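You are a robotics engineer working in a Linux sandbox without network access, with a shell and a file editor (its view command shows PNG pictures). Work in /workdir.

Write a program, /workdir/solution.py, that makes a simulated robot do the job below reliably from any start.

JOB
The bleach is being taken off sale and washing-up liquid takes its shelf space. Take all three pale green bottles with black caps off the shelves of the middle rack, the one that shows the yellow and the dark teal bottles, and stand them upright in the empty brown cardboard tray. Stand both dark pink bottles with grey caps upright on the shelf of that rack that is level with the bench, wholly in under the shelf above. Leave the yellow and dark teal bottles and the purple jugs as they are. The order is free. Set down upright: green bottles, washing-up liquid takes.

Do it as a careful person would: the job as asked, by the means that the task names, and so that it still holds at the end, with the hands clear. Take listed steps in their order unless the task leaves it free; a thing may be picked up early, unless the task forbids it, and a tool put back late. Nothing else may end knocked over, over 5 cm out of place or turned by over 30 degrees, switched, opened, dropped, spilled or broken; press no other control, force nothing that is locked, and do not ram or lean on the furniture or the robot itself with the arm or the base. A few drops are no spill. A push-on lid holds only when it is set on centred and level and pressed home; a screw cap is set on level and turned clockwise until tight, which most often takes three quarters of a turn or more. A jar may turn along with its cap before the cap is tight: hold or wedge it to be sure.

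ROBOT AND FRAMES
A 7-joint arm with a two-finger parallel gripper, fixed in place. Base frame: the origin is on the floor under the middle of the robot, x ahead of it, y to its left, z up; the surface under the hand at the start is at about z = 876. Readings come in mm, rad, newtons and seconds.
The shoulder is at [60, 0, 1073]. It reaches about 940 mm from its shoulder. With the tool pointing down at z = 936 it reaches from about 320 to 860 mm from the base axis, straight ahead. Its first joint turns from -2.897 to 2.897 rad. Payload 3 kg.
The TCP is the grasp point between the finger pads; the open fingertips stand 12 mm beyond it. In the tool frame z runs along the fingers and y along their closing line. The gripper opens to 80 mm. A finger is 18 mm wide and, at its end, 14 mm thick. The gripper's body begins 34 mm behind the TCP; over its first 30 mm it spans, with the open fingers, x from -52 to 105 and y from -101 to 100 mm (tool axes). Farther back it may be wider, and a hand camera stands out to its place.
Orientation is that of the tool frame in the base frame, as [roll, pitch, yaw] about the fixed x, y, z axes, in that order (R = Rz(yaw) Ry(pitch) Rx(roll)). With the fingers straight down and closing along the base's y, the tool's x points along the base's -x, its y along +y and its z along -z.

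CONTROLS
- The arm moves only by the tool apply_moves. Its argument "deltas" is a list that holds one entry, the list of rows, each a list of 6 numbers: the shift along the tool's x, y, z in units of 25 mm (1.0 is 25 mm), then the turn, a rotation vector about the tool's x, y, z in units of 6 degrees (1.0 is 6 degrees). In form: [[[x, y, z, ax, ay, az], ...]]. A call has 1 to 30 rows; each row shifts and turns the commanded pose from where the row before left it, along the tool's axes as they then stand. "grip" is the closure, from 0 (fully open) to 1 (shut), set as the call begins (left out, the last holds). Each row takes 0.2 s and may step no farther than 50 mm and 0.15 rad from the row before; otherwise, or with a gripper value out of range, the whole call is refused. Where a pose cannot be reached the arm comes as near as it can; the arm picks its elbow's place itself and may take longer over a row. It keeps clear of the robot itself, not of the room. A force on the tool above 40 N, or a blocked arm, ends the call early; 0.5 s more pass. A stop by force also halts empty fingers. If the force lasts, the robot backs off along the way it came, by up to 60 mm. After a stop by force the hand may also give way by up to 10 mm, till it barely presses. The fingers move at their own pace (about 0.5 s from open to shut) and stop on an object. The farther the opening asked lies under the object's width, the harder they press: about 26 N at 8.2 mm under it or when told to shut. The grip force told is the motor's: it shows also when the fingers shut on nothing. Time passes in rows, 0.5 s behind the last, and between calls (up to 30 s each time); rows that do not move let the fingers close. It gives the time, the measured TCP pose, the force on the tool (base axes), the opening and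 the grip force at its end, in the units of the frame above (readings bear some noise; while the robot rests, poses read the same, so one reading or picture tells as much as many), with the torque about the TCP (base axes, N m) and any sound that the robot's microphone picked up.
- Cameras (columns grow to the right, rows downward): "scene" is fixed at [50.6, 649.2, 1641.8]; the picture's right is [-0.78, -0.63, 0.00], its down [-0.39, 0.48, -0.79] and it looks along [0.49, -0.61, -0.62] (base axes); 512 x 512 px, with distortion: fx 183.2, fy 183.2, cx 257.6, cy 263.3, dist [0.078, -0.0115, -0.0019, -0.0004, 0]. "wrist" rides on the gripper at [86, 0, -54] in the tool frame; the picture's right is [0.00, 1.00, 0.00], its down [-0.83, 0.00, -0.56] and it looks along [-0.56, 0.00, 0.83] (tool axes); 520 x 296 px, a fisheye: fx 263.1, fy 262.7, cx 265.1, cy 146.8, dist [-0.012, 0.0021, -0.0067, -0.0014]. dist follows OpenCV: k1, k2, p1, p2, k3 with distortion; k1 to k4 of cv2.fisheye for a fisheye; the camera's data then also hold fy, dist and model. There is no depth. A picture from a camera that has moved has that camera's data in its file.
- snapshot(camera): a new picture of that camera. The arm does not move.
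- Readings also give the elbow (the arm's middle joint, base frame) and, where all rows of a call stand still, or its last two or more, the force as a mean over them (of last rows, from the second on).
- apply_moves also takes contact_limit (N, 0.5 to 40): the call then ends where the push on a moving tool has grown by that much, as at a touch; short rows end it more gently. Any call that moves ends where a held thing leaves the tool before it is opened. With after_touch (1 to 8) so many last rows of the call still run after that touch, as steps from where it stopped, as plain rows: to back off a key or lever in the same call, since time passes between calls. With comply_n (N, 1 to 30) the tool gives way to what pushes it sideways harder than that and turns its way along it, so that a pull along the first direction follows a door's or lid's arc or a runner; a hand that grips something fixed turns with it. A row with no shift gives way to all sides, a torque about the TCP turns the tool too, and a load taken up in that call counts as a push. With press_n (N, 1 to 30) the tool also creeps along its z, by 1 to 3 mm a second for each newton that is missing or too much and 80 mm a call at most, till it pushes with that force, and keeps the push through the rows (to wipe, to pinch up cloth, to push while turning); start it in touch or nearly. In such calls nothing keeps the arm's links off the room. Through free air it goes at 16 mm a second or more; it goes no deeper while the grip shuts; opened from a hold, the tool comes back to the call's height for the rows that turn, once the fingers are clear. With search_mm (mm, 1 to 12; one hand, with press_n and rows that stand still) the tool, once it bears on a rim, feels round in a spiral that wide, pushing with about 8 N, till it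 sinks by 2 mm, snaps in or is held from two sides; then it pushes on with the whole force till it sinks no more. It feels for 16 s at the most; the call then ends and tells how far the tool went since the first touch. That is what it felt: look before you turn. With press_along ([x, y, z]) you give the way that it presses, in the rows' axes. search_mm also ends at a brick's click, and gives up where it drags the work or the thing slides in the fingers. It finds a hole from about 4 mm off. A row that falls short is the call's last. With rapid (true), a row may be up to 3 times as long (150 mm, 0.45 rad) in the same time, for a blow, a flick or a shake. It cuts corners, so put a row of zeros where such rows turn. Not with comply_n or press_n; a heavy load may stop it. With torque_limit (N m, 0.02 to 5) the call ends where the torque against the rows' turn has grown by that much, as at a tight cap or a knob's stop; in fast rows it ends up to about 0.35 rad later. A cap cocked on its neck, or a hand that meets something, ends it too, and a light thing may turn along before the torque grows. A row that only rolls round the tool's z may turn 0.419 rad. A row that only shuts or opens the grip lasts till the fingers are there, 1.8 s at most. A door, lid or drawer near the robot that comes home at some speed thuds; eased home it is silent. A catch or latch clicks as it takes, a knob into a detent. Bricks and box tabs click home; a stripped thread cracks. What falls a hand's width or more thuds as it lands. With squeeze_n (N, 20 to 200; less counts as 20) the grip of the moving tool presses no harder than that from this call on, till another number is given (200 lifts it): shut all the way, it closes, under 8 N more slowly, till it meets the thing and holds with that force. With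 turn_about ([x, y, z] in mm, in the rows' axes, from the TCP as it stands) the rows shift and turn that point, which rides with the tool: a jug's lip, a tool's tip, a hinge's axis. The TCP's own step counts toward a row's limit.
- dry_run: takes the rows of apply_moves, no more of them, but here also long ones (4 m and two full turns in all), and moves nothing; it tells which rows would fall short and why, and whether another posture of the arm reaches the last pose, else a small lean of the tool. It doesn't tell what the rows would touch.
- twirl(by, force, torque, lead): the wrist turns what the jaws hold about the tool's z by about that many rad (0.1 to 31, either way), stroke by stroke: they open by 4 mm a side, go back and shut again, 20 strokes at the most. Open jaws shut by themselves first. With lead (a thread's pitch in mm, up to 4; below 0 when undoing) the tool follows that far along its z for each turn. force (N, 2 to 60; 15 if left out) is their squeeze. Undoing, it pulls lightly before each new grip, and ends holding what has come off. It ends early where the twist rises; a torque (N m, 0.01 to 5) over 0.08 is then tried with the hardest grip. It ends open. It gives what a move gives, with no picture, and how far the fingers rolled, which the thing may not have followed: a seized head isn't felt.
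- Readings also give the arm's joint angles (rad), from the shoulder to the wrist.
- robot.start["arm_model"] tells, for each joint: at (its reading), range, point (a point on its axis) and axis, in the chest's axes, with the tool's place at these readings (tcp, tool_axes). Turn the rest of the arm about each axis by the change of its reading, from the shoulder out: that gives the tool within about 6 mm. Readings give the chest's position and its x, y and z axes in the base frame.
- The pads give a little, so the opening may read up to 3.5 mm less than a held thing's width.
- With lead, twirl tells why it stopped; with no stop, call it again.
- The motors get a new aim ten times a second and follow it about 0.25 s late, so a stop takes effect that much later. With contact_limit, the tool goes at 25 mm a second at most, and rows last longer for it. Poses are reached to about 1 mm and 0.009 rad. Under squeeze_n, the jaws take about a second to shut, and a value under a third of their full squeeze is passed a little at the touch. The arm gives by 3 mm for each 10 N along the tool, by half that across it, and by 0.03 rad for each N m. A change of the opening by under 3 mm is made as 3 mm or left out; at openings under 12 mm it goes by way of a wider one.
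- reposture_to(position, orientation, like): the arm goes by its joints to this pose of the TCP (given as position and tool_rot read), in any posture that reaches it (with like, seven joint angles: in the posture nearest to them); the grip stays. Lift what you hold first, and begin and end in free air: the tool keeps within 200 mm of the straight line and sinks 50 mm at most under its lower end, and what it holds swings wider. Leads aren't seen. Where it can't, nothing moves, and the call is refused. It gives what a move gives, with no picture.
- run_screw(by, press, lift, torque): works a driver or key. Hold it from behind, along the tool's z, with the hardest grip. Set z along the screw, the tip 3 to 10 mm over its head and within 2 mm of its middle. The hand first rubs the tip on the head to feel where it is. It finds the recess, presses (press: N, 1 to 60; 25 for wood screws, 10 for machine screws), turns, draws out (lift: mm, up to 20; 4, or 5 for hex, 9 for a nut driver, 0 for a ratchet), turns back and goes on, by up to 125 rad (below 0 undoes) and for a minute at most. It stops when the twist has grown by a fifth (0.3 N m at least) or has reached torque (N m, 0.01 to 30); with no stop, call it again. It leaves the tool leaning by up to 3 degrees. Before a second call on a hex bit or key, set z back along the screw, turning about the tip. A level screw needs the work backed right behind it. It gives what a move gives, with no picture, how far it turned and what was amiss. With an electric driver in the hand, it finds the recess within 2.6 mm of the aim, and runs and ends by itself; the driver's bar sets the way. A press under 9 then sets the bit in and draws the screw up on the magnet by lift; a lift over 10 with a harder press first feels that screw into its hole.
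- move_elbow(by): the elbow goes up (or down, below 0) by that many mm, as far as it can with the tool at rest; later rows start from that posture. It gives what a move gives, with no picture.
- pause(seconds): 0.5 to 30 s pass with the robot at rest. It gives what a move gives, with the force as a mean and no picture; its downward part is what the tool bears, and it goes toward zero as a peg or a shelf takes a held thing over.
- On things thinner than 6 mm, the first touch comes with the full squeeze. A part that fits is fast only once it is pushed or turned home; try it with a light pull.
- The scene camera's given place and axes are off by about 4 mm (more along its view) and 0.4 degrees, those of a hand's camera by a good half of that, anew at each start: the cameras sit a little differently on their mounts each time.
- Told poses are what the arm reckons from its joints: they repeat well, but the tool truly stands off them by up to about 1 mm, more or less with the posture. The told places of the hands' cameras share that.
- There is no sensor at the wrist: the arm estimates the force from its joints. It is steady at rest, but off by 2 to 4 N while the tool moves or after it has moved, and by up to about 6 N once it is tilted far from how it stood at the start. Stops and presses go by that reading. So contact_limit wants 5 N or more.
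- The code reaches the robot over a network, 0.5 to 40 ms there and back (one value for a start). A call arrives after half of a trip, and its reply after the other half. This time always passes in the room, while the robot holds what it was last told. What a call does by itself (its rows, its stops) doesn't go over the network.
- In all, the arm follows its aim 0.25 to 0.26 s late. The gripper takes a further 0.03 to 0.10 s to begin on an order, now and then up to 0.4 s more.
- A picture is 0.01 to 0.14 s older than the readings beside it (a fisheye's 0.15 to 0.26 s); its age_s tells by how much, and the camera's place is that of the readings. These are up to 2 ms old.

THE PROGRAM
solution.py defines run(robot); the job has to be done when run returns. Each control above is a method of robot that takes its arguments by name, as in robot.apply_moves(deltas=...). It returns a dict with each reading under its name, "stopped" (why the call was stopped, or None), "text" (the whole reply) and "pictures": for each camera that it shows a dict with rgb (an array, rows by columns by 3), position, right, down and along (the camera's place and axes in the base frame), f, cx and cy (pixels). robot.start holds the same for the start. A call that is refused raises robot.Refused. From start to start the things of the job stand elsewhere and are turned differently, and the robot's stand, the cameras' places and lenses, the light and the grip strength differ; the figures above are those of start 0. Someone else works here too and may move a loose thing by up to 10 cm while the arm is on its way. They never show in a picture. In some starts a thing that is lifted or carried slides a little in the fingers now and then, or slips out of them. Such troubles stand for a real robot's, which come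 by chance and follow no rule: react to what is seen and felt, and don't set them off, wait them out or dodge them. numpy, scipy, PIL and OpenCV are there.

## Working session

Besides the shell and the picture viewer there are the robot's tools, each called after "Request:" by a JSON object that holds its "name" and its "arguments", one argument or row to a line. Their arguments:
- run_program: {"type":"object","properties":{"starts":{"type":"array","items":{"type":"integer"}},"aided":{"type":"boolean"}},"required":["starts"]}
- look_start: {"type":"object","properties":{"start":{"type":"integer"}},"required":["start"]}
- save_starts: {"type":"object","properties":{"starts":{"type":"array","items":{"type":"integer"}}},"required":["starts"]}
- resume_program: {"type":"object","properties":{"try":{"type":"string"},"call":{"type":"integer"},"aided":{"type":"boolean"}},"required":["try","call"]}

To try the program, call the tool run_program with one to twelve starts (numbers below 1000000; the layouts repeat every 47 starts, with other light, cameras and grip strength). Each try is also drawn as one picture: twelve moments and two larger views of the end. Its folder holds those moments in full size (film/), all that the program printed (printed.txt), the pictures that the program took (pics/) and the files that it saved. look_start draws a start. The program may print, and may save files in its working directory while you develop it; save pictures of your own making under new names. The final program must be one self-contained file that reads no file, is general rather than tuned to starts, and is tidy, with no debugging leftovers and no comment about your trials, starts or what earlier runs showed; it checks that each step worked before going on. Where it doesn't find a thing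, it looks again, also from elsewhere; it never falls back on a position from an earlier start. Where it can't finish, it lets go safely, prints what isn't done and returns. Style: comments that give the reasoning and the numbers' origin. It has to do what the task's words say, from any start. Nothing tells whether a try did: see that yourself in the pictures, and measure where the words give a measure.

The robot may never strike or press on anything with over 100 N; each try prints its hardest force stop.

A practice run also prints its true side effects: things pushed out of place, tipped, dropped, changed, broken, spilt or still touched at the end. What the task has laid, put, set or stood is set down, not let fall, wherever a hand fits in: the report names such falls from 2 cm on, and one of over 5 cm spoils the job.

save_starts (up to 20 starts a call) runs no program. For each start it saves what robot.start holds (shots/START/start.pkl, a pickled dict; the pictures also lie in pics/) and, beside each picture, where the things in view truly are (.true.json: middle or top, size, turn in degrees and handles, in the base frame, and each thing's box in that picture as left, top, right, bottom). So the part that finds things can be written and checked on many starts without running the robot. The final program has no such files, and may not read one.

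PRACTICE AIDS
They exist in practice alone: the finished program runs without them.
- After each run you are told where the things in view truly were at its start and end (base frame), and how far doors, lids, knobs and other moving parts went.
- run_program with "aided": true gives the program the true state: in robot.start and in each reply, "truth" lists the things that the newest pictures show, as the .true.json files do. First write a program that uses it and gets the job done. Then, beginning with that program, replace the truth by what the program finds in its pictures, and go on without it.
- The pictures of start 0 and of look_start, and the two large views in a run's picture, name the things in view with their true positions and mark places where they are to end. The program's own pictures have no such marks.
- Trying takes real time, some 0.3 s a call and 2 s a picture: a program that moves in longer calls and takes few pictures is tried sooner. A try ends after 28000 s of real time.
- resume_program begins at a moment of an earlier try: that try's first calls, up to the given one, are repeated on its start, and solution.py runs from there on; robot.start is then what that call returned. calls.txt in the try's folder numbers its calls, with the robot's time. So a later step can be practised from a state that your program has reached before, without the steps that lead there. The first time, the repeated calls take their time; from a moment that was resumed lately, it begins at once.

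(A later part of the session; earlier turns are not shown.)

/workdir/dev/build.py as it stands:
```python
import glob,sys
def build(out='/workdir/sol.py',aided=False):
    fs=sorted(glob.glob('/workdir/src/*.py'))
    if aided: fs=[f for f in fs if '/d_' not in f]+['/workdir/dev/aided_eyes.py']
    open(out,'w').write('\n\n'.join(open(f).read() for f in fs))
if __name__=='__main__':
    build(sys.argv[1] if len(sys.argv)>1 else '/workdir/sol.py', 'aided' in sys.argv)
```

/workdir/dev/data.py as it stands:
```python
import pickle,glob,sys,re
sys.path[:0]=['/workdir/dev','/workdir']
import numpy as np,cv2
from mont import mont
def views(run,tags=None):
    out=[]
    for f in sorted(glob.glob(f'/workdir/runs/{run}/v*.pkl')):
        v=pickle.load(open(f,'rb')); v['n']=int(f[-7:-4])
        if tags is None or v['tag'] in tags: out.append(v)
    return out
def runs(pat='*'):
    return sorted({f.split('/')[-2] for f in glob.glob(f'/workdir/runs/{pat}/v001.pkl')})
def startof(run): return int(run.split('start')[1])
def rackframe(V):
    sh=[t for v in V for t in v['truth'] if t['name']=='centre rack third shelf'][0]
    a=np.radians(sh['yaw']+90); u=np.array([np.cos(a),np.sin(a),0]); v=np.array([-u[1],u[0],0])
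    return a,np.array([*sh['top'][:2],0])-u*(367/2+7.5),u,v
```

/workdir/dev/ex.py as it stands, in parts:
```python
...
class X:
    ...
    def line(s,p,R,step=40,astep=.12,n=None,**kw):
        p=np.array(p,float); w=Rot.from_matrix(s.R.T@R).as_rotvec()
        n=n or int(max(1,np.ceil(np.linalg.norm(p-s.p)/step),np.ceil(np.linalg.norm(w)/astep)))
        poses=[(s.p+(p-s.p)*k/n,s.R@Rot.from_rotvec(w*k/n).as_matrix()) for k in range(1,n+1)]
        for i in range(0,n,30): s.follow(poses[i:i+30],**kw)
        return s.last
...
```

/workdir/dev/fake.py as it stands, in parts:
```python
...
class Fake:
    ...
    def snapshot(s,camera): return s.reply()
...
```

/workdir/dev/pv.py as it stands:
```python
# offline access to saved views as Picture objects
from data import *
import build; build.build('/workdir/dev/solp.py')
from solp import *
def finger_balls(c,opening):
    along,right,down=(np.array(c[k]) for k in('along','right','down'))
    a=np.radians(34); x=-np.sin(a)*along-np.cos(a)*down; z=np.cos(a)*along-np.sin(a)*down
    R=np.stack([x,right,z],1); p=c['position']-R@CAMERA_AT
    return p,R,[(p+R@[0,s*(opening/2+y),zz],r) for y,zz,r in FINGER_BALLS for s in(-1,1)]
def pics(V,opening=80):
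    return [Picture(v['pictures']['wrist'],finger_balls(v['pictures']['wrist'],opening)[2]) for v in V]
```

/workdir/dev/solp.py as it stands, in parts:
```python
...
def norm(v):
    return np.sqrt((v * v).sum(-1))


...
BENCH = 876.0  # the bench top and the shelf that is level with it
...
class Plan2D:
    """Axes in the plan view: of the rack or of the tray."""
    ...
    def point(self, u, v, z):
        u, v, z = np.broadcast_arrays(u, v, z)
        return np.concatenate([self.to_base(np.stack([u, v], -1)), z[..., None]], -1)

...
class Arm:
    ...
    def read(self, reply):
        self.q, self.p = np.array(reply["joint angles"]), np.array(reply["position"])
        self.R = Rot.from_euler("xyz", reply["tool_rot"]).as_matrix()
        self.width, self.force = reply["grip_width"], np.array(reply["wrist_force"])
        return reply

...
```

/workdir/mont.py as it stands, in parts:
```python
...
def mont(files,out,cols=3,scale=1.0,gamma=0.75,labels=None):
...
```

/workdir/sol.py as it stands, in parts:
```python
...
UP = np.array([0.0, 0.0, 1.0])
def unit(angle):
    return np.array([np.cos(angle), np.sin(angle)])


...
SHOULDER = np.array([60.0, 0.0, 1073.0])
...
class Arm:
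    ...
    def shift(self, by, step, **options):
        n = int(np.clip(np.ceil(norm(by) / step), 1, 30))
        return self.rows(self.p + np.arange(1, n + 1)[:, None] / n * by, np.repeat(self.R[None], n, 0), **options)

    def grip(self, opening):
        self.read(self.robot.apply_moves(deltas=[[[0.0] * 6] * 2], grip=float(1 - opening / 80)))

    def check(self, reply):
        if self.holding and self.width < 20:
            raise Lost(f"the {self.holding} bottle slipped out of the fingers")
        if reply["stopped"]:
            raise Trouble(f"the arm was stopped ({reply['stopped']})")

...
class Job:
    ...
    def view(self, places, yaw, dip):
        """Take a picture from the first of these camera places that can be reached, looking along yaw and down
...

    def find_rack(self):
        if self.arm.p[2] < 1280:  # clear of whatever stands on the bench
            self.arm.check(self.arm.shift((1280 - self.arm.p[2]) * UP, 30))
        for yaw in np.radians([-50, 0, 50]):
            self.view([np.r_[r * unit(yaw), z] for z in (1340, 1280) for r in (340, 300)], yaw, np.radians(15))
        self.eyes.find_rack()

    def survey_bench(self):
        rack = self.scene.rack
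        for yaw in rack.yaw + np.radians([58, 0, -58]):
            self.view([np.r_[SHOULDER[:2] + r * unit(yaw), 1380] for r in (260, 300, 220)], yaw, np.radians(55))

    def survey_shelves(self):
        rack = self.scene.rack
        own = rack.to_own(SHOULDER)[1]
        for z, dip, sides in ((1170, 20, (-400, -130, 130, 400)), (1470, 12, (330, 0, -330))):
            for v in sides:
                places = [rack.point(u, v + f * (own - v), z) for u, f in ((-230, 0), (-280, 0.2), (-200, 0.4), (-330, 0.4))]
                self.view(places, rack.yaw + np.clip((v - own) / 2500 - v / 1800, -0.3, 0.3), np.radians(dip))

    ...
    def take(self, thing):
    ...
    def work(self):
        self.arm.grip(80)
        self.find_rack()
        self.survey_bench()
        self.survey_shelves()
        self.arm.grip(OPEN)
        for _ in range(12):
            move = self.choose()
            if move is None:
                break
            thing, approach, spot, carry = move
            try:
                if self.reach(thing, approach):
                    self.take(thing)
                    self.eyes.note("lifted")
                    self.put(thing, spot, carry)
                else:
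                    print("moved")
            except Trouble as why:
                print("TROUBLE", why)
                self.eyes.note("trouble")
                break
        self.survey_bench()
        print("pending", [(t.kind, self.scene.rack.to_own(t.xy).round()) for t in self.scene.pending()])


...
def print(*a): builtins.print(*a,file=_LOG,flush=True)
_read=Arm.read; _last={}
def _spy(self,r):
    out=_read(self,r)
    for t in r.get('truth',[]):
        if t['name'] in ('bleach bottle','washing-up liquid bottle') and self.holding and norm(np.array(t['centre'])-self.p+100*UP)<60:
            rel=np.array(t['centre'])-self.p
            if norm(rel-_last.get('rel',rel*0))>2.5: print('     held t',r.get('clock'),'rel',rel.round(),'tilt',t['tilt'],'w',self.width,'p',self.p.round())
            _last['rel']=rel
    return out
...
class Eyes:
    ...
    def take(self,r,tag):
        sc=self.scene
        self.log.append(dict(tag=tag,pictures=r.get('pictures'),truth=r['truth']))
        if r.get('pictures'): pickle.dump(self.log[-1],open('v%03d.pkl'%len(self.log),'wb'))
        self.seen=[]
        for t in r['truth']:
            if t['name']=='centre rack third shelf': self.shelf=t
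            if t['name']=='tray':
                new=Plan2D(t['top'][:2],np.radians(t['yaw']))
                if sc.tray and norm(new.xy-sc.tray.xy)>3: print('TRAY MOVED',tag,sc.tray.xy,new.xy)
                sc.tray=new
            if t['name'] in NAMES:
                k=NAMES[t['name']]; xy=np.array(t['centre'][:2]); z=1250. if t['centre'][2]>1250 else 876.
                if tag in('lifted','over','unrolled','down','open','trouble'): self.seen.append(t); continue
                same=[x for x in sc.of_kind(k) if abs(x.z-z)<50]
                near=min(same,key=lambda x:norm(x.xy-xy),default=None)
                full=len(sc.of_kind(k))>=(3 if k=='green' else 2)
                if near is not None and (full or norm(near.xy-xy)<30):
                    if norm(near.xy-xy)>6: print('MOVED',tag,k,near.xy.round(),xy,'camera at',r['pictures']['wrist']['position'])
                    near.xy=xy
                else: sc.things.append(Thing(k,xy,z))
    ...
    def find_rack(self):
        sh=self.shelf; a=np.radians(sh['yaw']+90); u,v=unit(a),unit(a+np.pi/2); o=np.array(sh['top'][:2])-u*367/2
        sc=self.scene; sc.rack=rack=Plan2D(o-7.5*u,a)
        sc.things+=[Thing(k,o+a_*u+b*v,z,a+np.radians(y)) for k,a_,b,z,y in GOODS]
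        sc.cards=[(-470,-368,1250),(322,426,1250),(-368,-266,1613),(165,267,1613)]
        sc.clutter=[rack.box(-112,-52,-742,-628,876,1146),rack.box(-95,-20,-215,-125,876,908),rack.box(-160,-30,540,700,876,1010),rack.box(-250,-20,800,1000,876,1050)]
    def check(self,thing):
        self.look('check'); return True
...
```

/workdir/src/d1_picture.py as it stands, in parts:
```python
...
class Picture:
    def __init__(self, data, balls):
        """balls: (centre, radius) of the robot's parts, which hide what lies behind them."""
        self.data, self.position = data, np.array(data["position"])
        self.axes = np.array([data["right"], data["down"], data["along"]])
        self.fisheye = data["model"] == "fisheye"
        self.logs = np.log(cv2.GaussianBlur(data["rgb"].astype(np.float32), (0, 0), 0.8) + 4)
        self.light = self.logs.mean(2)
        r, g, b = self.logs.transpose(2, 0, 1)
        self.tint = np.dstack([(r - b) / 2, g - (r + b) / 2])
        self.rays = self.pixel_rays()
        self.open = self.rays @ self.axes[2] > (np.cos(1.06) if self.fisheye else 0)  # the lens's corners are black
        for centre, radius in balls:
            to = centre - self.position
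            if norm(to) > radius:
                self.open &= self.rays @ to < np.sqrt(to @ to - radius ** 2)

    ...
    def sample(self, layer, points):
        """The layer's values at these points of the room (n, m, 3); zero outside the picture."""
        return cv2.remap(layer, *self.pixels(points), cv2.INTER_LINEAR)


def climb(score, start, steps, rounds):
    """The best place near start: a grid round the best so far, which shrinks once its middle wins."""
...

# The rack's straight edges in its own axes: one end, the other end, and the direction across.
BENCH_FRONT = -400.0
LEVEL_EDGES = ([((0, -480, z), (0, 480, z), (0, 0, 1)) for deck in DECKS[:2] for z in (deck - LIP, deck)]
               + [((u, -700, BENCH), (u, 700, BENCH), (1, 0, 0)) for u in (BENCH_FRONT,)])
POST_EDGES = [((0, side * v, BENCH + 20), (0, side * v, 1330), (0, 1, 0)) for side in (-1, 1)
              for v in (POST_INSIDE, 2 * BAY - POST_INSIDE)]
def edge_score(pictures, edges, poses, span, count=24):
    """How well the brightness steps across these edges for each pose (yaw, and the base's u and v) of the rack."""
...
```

View /workdir/pics/t.png

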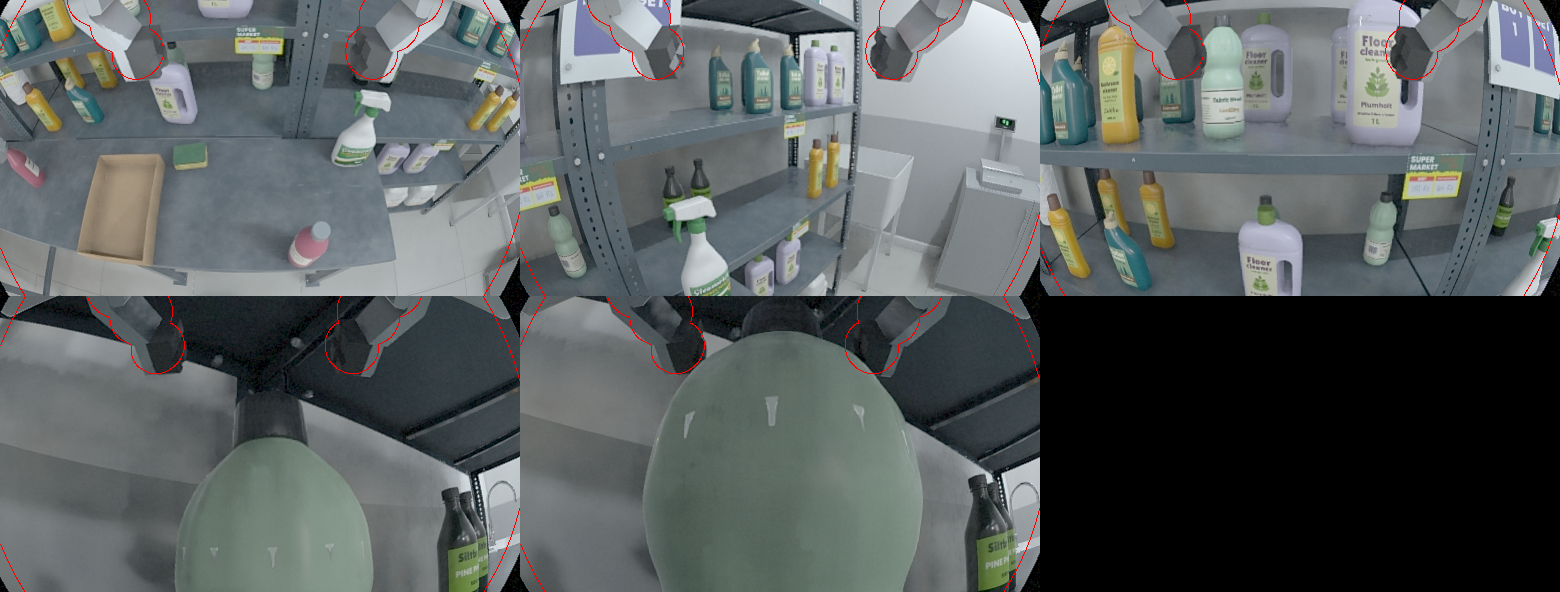

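```bash
cd /workdir; sed -i 's/np.sqrt(to @ to - radius \*\* 2)/np.sqrt(max(to @ to - (radius + 3) ** 2, 0))/' src/d1_picture.py; cat > dev/t2.py <<'E'
from pv import *
import time
for run in runs():
    V=views(run); a,o,u,v=rackframe(V); tp=np.array([a,-o@u,-o@v])
    P=pics(V[:14]); t=time.time()
    G=np.array(np.meshgrid(np.radians(np.arange(-70,71,1.5)),np.arange(-900,-430,9.),[-100.])).reshape(3,-1).T
    s=edge_score(P[:4],LEVEL_EDGES,G,6); i=s.argmax()
    far=(abs(G[:,0]-G[i,0])>.1)|(abs(G[:,1]-G[i,1])>40)
    G2=np.array([[G[i,0],G[i,1],x] for x in np.arange(-533,533,5.)])
    s2=edge_score(P[:4],POST_EDGES,G2,6); j=s2.argmax()
    b,sc=climb(lambda X:edge_score(P[:4],LEVEL_EDGES+POST_EDGES,X,4),G2[j],[.01,5,5],3)
    b2,sc=climb(lambda X:edge_score(P,LEVEL_EDGES+POST_EDGES,X,2.5,60),b,[.005,3,3],3)
    k=np.array([57.3,1,1])
    print(run,(tp*k).round(),'coarse',((G2[j]-tp)*k).round(1),s[i].round(),s[far].max().round(),s2[j].round(),s2[abs(G2[:,2]-G2[j,2])>20].max().round(),'4:',((b-tp)*k).round(1),'all',((b2-tp)*k).round(1),round(time.time()-t,1))
E
export OMP_NUM_THREADS=1; python3 dev/t2.py
```

```text
010_start3 [  45. -668.  -15.] coarse [0.5 2.1 6.8] 75.0 56.0 133.0 107.0 4: [0.5 2.1 9.3] all [ 0.6  2.9 11.6] 0.3
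010_start7 [   0. -718.  -64.] coarse [ 0.5 -2.  16. ] 88.0 64.0 144.0 129.0 4: [ 0.5  1.8 13.5] all [0.1 1.  5.2] 0.2
010_start9 [   0. -667.  -15.] coarse [ 0.5  1.  12. ] 82.0 69.0 174.0 138.0 4: [ 0.5  4.8 12. ] all [-0.1 -2.   6.8] 0.2
011_start0 [   0. -667. -215.] coarse [-1.  1. -3.] 76.0 60.0 106.0 105.0 4: [-0.1  2.2  5.8] all [-0.2  3.   3.5] 0.2
011_start1 [  45. -617.  135.] coarse [ 0.5 -3.8  6.9] 69.0 55.0 88.0 76.0 4: [-0.1  3.7  1.9] all [-0.1  1.5 -1.1] 0.2
011_start10 [   0. -617. -265.] coarse [ 0.5 -4.  17. ] 75.0 56.0 125.0 99.0 4: [ 0.5 -2.8 14.5] all [-0.1 -3.5  4. ] 0.3
011_start13 [  45. -618.  136.] coarse [0.5 5.9 6.2] 66.0 56.0 79.0 70.0 4: [0.2 3.4 8.7] all [0.5 6.4 9.5] 0.2
011_start14 [  45. -667.  -14.] coarse [-1.  -7.6 -8.9] 68.0 54.0 85.0 84.0 4: [ -0.3   7.4 -10.1] all [ 0.3  2.2 -1.9] 0.2
011_start4 [ -45. -568. -214.] coarse [ 0.5 -8.3  6.3] 73.0 55.0 89.0 76.0 4: [ 0.5  3.  13.8] all [-0.4 -0.   3.3] 0.2
011_start5 [  45. -667. -115.] coarse [-1.   1.4 -8.4] 73.0 54.0 123.0 86.0 4: [-1.   0.2 -8.4] all [-0.9  0.9 -7.7] 0.2
011_start6 [   0. -667.  -15.] coarse [0.5 1.  7. ] 95.0 70.0 176.0 132.0 4: [0.5 4.8 7. ] all [0.3 3.2 2.5] 0.3
```

```bash
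cd /workdir; cat > dev/t3.py <<'E'
from pv import *
import matplotlib; matplotlib.use('Agg'); import matplotlib.pyplot as plt
R=[]
for run in runs():
    V=views(run); a,o,u,v=rackframe(V); R.append((Plan2D(o[:2],a),pics(V[:14])))
def prof(f,offs,sel=slice(None)):
    out=[]
    for rack,P in R:
        pts=f(rack,offs[:,None],np.linspace(0,1,80)[None]); D=[]
        for p in P[sel]:
            L=p.sample(np.where(p.open,p.light,np.nan),pts); L[L<1]=np.nan
            D.append(L[3:]-L[:-3])
        D=np.hstack(D); out.append(np.nanmean(np.tanh(D/.3),1))
    return offs[:-3]+1.5,np.array(out)
T={'lip':(lambda r,o,t:r.point(0,-350+650*t,o),np.arange(1190,1280.)),
'lip2':(lambda r,o,t:r.point(0,-250+400*t,o),np.arange(1550,1650.)),
'benchfront':(lambda r,o,t:r.point(o,-750+1700*t,876),np.arange(-440,-360.)),
'seam':(lambda r,o,t:r.point(o,-450+900*t,876),np.arange(-40,40.)),
'back':(lambda r,o,t:r.point(o,-450+900*t,876),np.arange(330,440.)),
'benchend':(lambda r,o,t:r.point(-390+380*t,o,876),np.arange(-820,-740.)),
'postR':(lambda r,o,t:r.point(0,o,900+430*t),np.arange(-610,-450.)),
'postL':(lambda r,o,t:r.point(0,o,900+650*t),np.arange(450,610.)),
}
fig,ax=plt.subplots(4,2,figsize=(15,11))
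for a,(k,(f,offs)) in zip(ax.ravel(),T.items()):
    x,y=prof(f,offs); a.plot(x,y.T,lw=.7); a.set_title(k); a.grid()
plt.tight_layout(); plt.savefig('pics/t.png',dpi=90)
E
export OMP_NUM_THREADS=1; python3 dev/t3.py 2>&1 | grep -v Warn | tail -5
```

```text
Traceback (most recent call last):
  File "/workdir/dev/t3.py", line 2, in <module>
    import matplotlib; matplotlib.use('Agg'); import matplotlib.pyplot as plt
    ^^^^^^^^^^^^^^^^^
ModuleNotFoundError: No module named 'matplotlib'
```

View /workdir/pics/t.png

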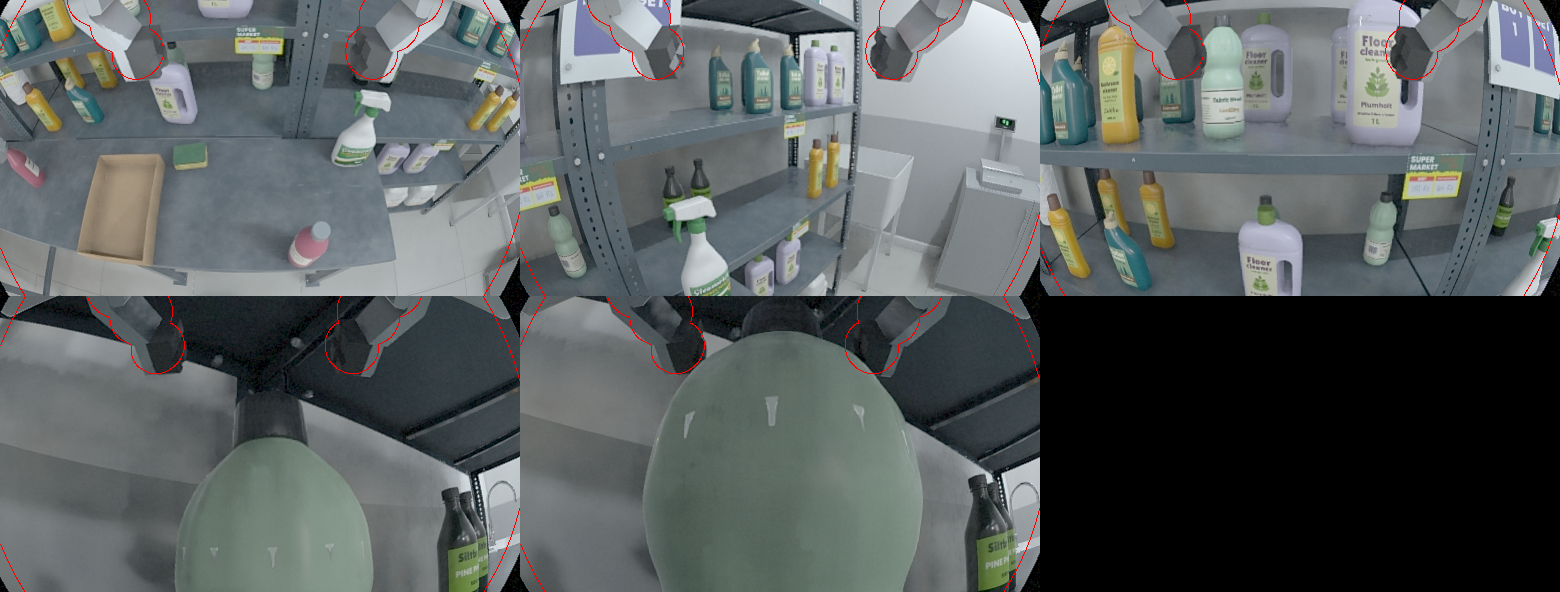

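```bash
cd /workdir; cat > dev/plot.py <<'E'
import cv2,numpy as np
def plot(x,Y,title='',w=760,h=240,tick=10):
    im=np.full((h,w,3),255,np.uint8); Y=np.nan_to_num(np.atleast_2d(Y)); lo,hi=Y.min(),Y.max()
    X=((x-x[0])/(x[-1]-x[0])*(w-1)); f=lambda y:(h-15-(y-lo)/(hi-lo+1e-9)*(h-30))
    for t in np.arange(np.ceil(x[0]/tick)*tick,x[-1],tick):
        p=int((t-x[0])/(x[-1]-x[0])*(w-1)); cv2.line(im,(p,0),(p,h),(220,220,220)); cv2.putText(im,'%g'%t,(p-12,h-3),0,.35,(0,0,0))
    cv2.line(im,(0,int(f(0))),(w,int(f(0))),(150,150,150))
    rg=np.random.default_rng(1)
    for y in Y: cv2.polylines(im,[np.c_[X,f(y)].astype(np.int32)],False,rg.integers(0,220,3).tolist(),1,cv2.LINE_AA)
    cv2.putText(im,'%s  %.2f..%.2f'%(title,lo,hi),(5,12),0,.45,(0,0,200)); return im
E
python3 - <<'E'
s=open('/workdir/dev/t3.py').read()
s=s.replace("import matplotlib; matplotlib.use('Agg'); import matplotlib.pyplot as plt","from plot import plot")
s=s[:s.index('fig,ax')]+"mont([plot(*prof(f,offs),k) for k,(f,offs) in T.items()],'pics/t.png',2,1,1)\n"
open('/workdir/dev/t3.py','w').write(s)
E
export OMP_NUM_THREADS=1; python3 dev/t3.py 2>&1 | grep -v Warn | tail -5
```

```text
  D=np.hstack(D); out.append(np.nanmean(np.tanh(D/.3),1))
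```

View /workdir/pics/t.png

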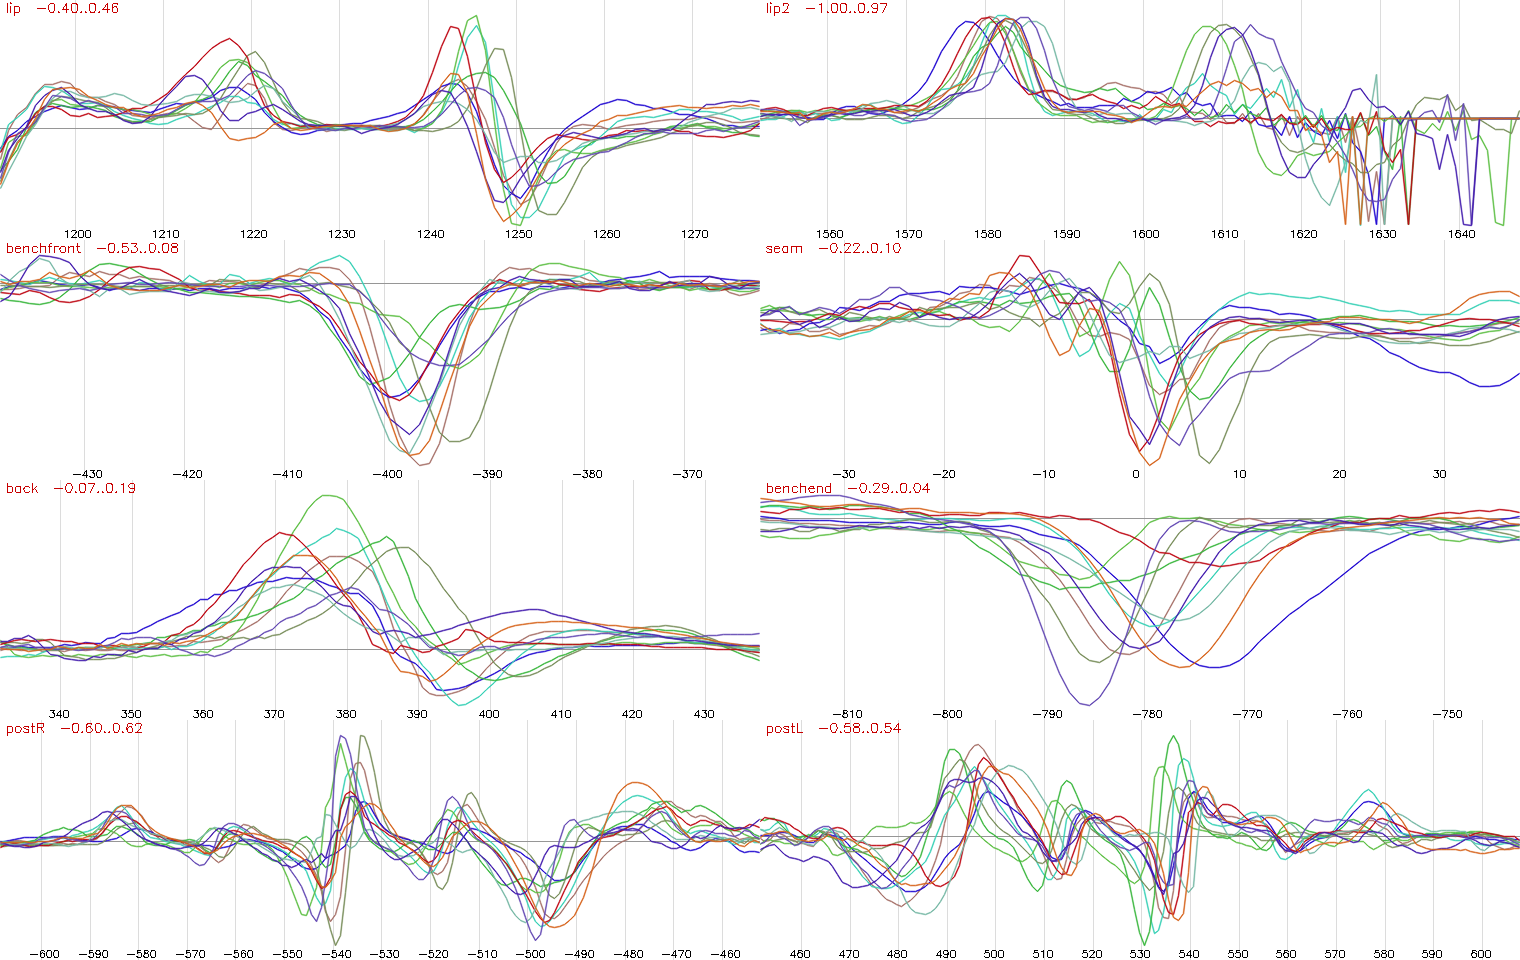

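```bash
cd /workdir; python3 - <<'E'
s=open('/workdir/src/d1_picture.py').read()
s=s[:s.index("# The rack's straight edges")]+'''# Straight edges of the rack and its bench in the rack's axes: one end, the other end, and the way to their
# brighter side. The decks' lips are lighter than the shade under them, the floor and the wall than the steel, and
# where two racks' posts meet there is a dark seam.
BENCH_FRONT, BENCH_END = -397.0, -781.0
LEVEL_EDGES = [((0, -400, z), (0, 400, z), (0, 0, way)) for z, way in ((1218, 1), (1251, -1), (1582, 1))] + [
    ((u, -v, BENCH), (u, v, BENCH), (way, 0, 0))
    for u, v, way in ((BENCH_FRONT, 750, -1), (BENCH_FRONT, 400, -1), (2, 480, -1), (377, 480, 1))]
CROSS_EDGES = [((0, side * v, BENCH + 20), (0, side * v, 1330), (0, side * way, 0)) for side in (-1, 1)
               for v, way in ((496, 1), (535, -1), (541, 1))] + [
    ((BENCH_FRONT, BENCH_END, BENCH), (0, BENCH_END, BENCH), (0, -1, 0))]


def edge_score(pictures, edges, poses, span, count=24):
    """How well the brightness steps across these edges for each pose (yaw, and the base's u and v) of the rack."""
    first, last, across = np.array(edges, float).transpose(1, 0, 2)
    own = first[:, None] + np.linspace(0, 1, count)[:, None] * (last - first)[:, None]
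    own = np.stack([own + span * across[:, None], own - span * across[:, None]]).reshape(1, -1, 3)
    u, v = own[..., 0] - poses[:, 1:2], own[..., 1] - poses[:, 2:3]
    c, s = np.cos(poses[:, :1]), np.sin(poses[:, :1])
    points = np.stack([c * u - s * v, s * u + c * v, own[..., 2] + 0 * u], -1)
    total = 0
    for picture in pictures:
        light = picture.sample(np.where(picture.open, picture.light, np.nan), points).reshape(len(poses), 2, -1)
        total = total + np.tanh(np.where(light.min(1) > 1, light[:, 0] - light[:, 1], 0) / 0.3).sum(1)
    return total
'''
open('/workdir/src/d1_picture.py','w').write(s)
E
sed -i 's/POST_EDGES/CROSS_EDGES/g; s/G2,6)/G2,4)/; s/533,5\./533,3./' dev/t2.py; export OMP_NUM_THREADS=1; python3 dev/t2.py
```

```text
010_start3 [  45. -668.  -15.] coarse [ -1.   -6.9 -74.2] 32.0 29.0 49.0 43.0 4: [ -0.4  -1.9 -66.7] all [  0.3  -1.1 -41.2] 0.6
010_start7 [   0. -718.  -64.] coarse [ -1.   7. -16.] 46.0 33.0 92.0 56.0 4: [ -0.7   5.8 -12.2] all [-0.2  1.2 -4.8] 0.4
010_start9 [   0. -667.  -15.] coarse [ -20.5  118.  -353. ] 30.0 26.0 41.0 38.0 4: [ -20.5  123.  -346.8] all [ -20.3  120.8 -345.2] 0.3
011_start0 [   0. -667. -215.] coarse [ -1.   1. -12.] 65.0 31.0 126.0 67.0 4: [ -1.    3.5 -12. ] all [-0.4  1.2 -1.5] 0.4
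011_start1 [  45. -617.  135.] coarse [ -1.   -3.8 -20.1] 43.0 23.0 58.0 34.0 4: [ -1.   -0.  -15.1] all [-0.2 -3.  -1.6] 0.4
011_start10 [   0. -617. -265.] coarse [  15.5 -103.   500. ] 27.0 26.0 46.0 42.0 4: [  15.5 -103.   498.8] all [ 15.9 -98.5 503.2] 0.4
011_start13 [  45. -618.  136.] coarse [ -1.   -3.1 -26.8] 47.0 29.0 67.0 34.0 4: [ -1.    0.7 -23. ] all [0.1 2.2 2.5] 0.4
011_start14 [  45. -667.  -14.] coarse [ -1.   -7.6 -14.9] 36.0 32.0 54.0 38.0 4: [ -1.7 -12.6 -22.4] all [ -1.5 -11.8 -12.6] 0.5
011_start4 [ -45. -568. -214.] coarse [ 0.5 -8.3 14.3] 62.0 38.0 42.0 24.0 4: [ 0.4 -2.  10.5] all [-0.1  1.   1.5] 0.4
011_start5 [  45. -667. -115.] coarse [ 0.5  1.4 16.6] 40.0 26.0 85.0 35.0 4: [ 0.6  1.4 20.3] all [-0.   2.9  2.3] 0.6
011_start6 [   0. -667.  -15.] coarse [0.5 1.  7. ] 52.0 33.0 166.0 78.0 4: [0.4 2.2 3.2] all [0.2 1.5 1.8] 0.4
```

```bash
cd /workdir; cat > dev/t2.py <<'E'
from pv import *
import time
def room_yaw(pictures):
    votes=np.zeros(360)
    for p in pictures:
        L=cv2.GaussianBlur(p.light,(0,0),1.0); gy,gx=np.gradient(L)
        J=[cv2.GaussianBlur(a,(0,0),2.5) for a in(gx*gx,gy*gy,gx*gy)]
        ang=.5*np.arctan2(2*J[2],J[0]-J[1]); st=np.hypot(2*J[2],J[0]-J[1]); coh=st/(J[0]+J[1]+1e-9)
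        ry,rx=np.gradient(p.rays,axis=(0,1))
        n=np.cross(p.rays,ry*np.cos(ang)[...,None]-rx*np.sin(ang)[...,None]); n/=norm(n)[...,None]
        ok=p.open&(coh>.9)&(st>.0003)&(abs(n[...,2])>.2)&(abs(n[...,2])<.97)
        votes+=np.bincount((np.arctan2(n[ok,1],n[ok,0])%(np.pi/2)*720/np.pi).astype(int)%360,minlength=360)
    votes=ndimage.gaussian_filter1d(votes,3,mode='wrap')
    return (votes.argmax()+.5)*np.pi/720,votes.max()/np.median(votes)
for run in runs():
    V=views(run); a,o,u,v=rackframe(V); tp=np.array([a,-o@u,-o@v])
    P=pics(V[:14]); t=time.time()
    y,qq=room_yaw(P[:4]); y7,_=room_yaw(P)
    G=np.array(np.meshgrid([y,y-np.pi/2],np.arange(-900,-430,2.),[-100.])).reshape(3,-1).T
    for n in (4,7):
        s=edge_score(P[:n],LEVEL_EDGES,G,5,60); i=s.argmax()
        far=(abs(G[:,0]-G[i,0])>.1)|(abs(G[:,1]-G[i,1])>40)
        G2=np.array([[G[i,0],G[i,1],x] for x in np.arange(-533,533,2.)])
        s2=edge_score(P[:n],CROSS_EDGES,G2,3,60); j=s2.argmax()
        b2,sc=climb(lambda X:edge_score(P,LEVEL_EDGES+CROSS_EDGES,X,2.5,60),G2[j],[.005,3,3],3)
        k=np.array([57.3,1,1])
        print(run,n,round(qq,1),round((np.degrees(y7-a)+45)%90-45,1),'coarse',((G2[j]-tp)*k).round(1),s[i].round(),s[far].max().round(),s2[j].round(),s2[abs(G2[:,2]-G2[j,2])>25].max().round(),'all',((b2-tp)*k).round(1),round(time.time()-t,1))
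E
export OMP_NUM_THREADS=1; python3 dev/t2.py
```

```text
010_start3 4 7.9 0.1 coarse [ 0.6 -1.9  9.8] 63.0 36.0 344.0 123.0 all [ 0.3 -0.4  4.6] 0.4
010_start3 7 7.9 0.1 coarse [ 0.6 -1.9 11.8] 136.0 80.0 509.0 179.0 all [ 0.3 -0.4  5.1] 0.7
010_start7 4 9.6 -0.1 coarse [-0.4  2.  -7. ] 112.0 40.0 200.0 108.0 all [-0.2  1.2 -3.2] 0.3
010_start7 7 9.6 -0.1 coarse [-0.4  2.  -7. ] 207.0 93.0 366.0 187.0 all [-0.2  1.2 -3.2] 0.5
010_start9 4 12.0 0.1 coarse [ -0.1 -35.   -4. ] 58.0 37.0 203.0 104.0 all [ -0.1 -34.2  -5.5] 0.3
010_start9 7 12.0 0.1 coarse [-0.1 -1.   0. ] 123.0 82.0 613.0 245.0 all [-0.1 -0.2  0.8] 0.5
011_start0 4 14.6 0.4 coarse [-0.6  1.  -4. ] 171.0 46.0 381.0 146.0 all [-0.3  1.  -1. ] 0.3
011_start0 7 14.6 0.4 coarse [-0.6 -1.  -4. ] 294.0 78.0 579.0 214.0 all [-0.3  1.2 -1. ] 0.5
011_start1 4 10.6 0.4 coarse [ 0.1 -0.8  5.9] 110.0 43.0 223.0 70.0 all [-0.  -2.3  2.2] 0.3
011_start1 7 10.6 0.4 coarse [0.1 3.2 9.9] 129.0 71.0 521.0 201.0 all [ 0.1 -2.   3.9] 0.5
011_start10 4 12.3 -0.1 coarse [-0.1 -7.   4. ] 66.0 48.0 140.0 79.0 all [ 0.  -3.2  1. ] 0.3
011_start10 7 12.3 -0.1 coarse [-0.1 -7.   2. ] 164.0 90.0 245.0 112.0 all [-0.1 -3.2 -0.2] 0.5
011_start13 4 9.8 0.9 coarse [ 2.1  5.9 45.2] 67.0 49.0 98.0 73.0 all [ 0.5  3.7 10.7] 0.5
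011_start13 7 9.8 0.9 coarse [ 2.1  5.9 89.2] 95.0 87.0 158.0 151.0 all [ 0.4  3.7 54. ] 0.9
011_start14 4 9.0 -0.1 coarse [  0.1  -2.6 -40.9] 94.0 54.0 114.0 68.0 all [  0.3   3.4 -41.6] 0.3
011_start14 7 9.0 -0.1 coarse [  0.1  -2.6 -38.9] 194.0 92.0 134.0 123.0 all [  0.3   3.4 -40.4] 0.6
011_start4 4 17.0 -0.9 coarse [-0.6 -6.3 -0.7] 134.0 51.0 167.0 85.0 all [-0.1  1.2  0.8] 0.3
011_start4 7 17.0 -0.9 coarse [-0.6 -4.3 -2.7] 199.0 91.0 331.0 118.0 all [-0.2  1.7 -1.2] 0.6
011_start5 4 11.3 -0.9 coarse [-0.1 -0.6  7.6] 112.0 42.0 143.0 84.0 all [-0.4  3.9 -6.7] 0.4
011_start5 7 11.3 -0.9 coarse [-0.1  1.4 -0.4] 230.0 86.0 391.0 139.0 all [-0.2  2.9 -1.9] 0.6
011_start6 4 7.8 0.1 coarse [ 0.6 -1.   8. ] 127.0 56.0 355.0 154.0 all [0.2 2.  2. ] 0.3
011_start6 7 7.8 0.1 coarse [ 0.6 -1.   8. ] 239.0 103.0 485.0 214.0 all [0.2 2.  2. ] 0.6
```

```bash
cd /workdir; python3 - <<'E'
s=open('/workdir/src/f_job.py').read()
a=s.index("    def find_rack(self):"); b=s.index("    def survey_shelves(self):")
s=s[:a]+'''    def survey_room(self):
        """Round the base, down at the bench and then level at the racks."""
        if self.arm.p[2] < 1280:  # clear of whatever stands on the bench
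            self.arm.check(self.arm.shift((1280 - self.arm.p[2]) * UP, 30))
        for yaw in np.radians([-75, -25, 25, 75]):
            self.view([np.r_[SHOULDER[:2] + r * unit(yaw), z] for z in (1380, 1430) for r in (260, 300, 220)], yaw, np.radians(52))
        for yaw in np.radians([50, 0, -50]):
            self.view([np.r_[r * unit(yaw), z] for z in (1400, 1340) for r in (320, 280)], yaw, np.radians(8))

'''+s[b:]
s=s.replace('''        self.find_rack()
        self.survey_bench()
        self.survey_shelves()
''','''        self.survey_room()
        self.eyes.find_rack()
        self.survey_shelves()
''').replace("        self.survey_bench()\n        print","        print")
open('/workdir/src/f_job.py','w').write(s)
s=open('/workdir/dev/build.py').read().replace("'/d_' not in f","'/d' not in f")
open('/workdir/dev/build.py','w').write(s)
s=open('/workdir/dev/aided_eyes.py').read()
s=s.replace("def print(*a): builtins.print(*a,file=_LOG,flush=True)","def print(*a,**k): builtins.print(*a,file=_LOG,flush=True)")
s=s.replace("    out=_read(self,r)\n","    out=_read(self,r); _last['q']=self.q; _last['w']=self.width\n")
s=s.replace("truth=r['truth']))","truth=r['truth'],q=_last.get('q'),w=_last.get('w')))")
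open('/workdir/dev/aided_eyes.py','w').write(s)
E
python3 dev/build.py sol.py aided; cp sol.py solution.py; cat >> solution.py <<'E'

def run(robot):
    j=Job(robot); j.arm.grip(80); j.survey_room(); j.eyes.find_rack(); j.survey_shelves(); j.eyes.take(robot.snapshot(camera='scene'),'scene')
E
grep -n "'/d'" dev/build.py
```

```text
4:    if aided: fs=[f for f in fs if '/d' not in f]+['/workdir/dev/aided_eyes.py']
```

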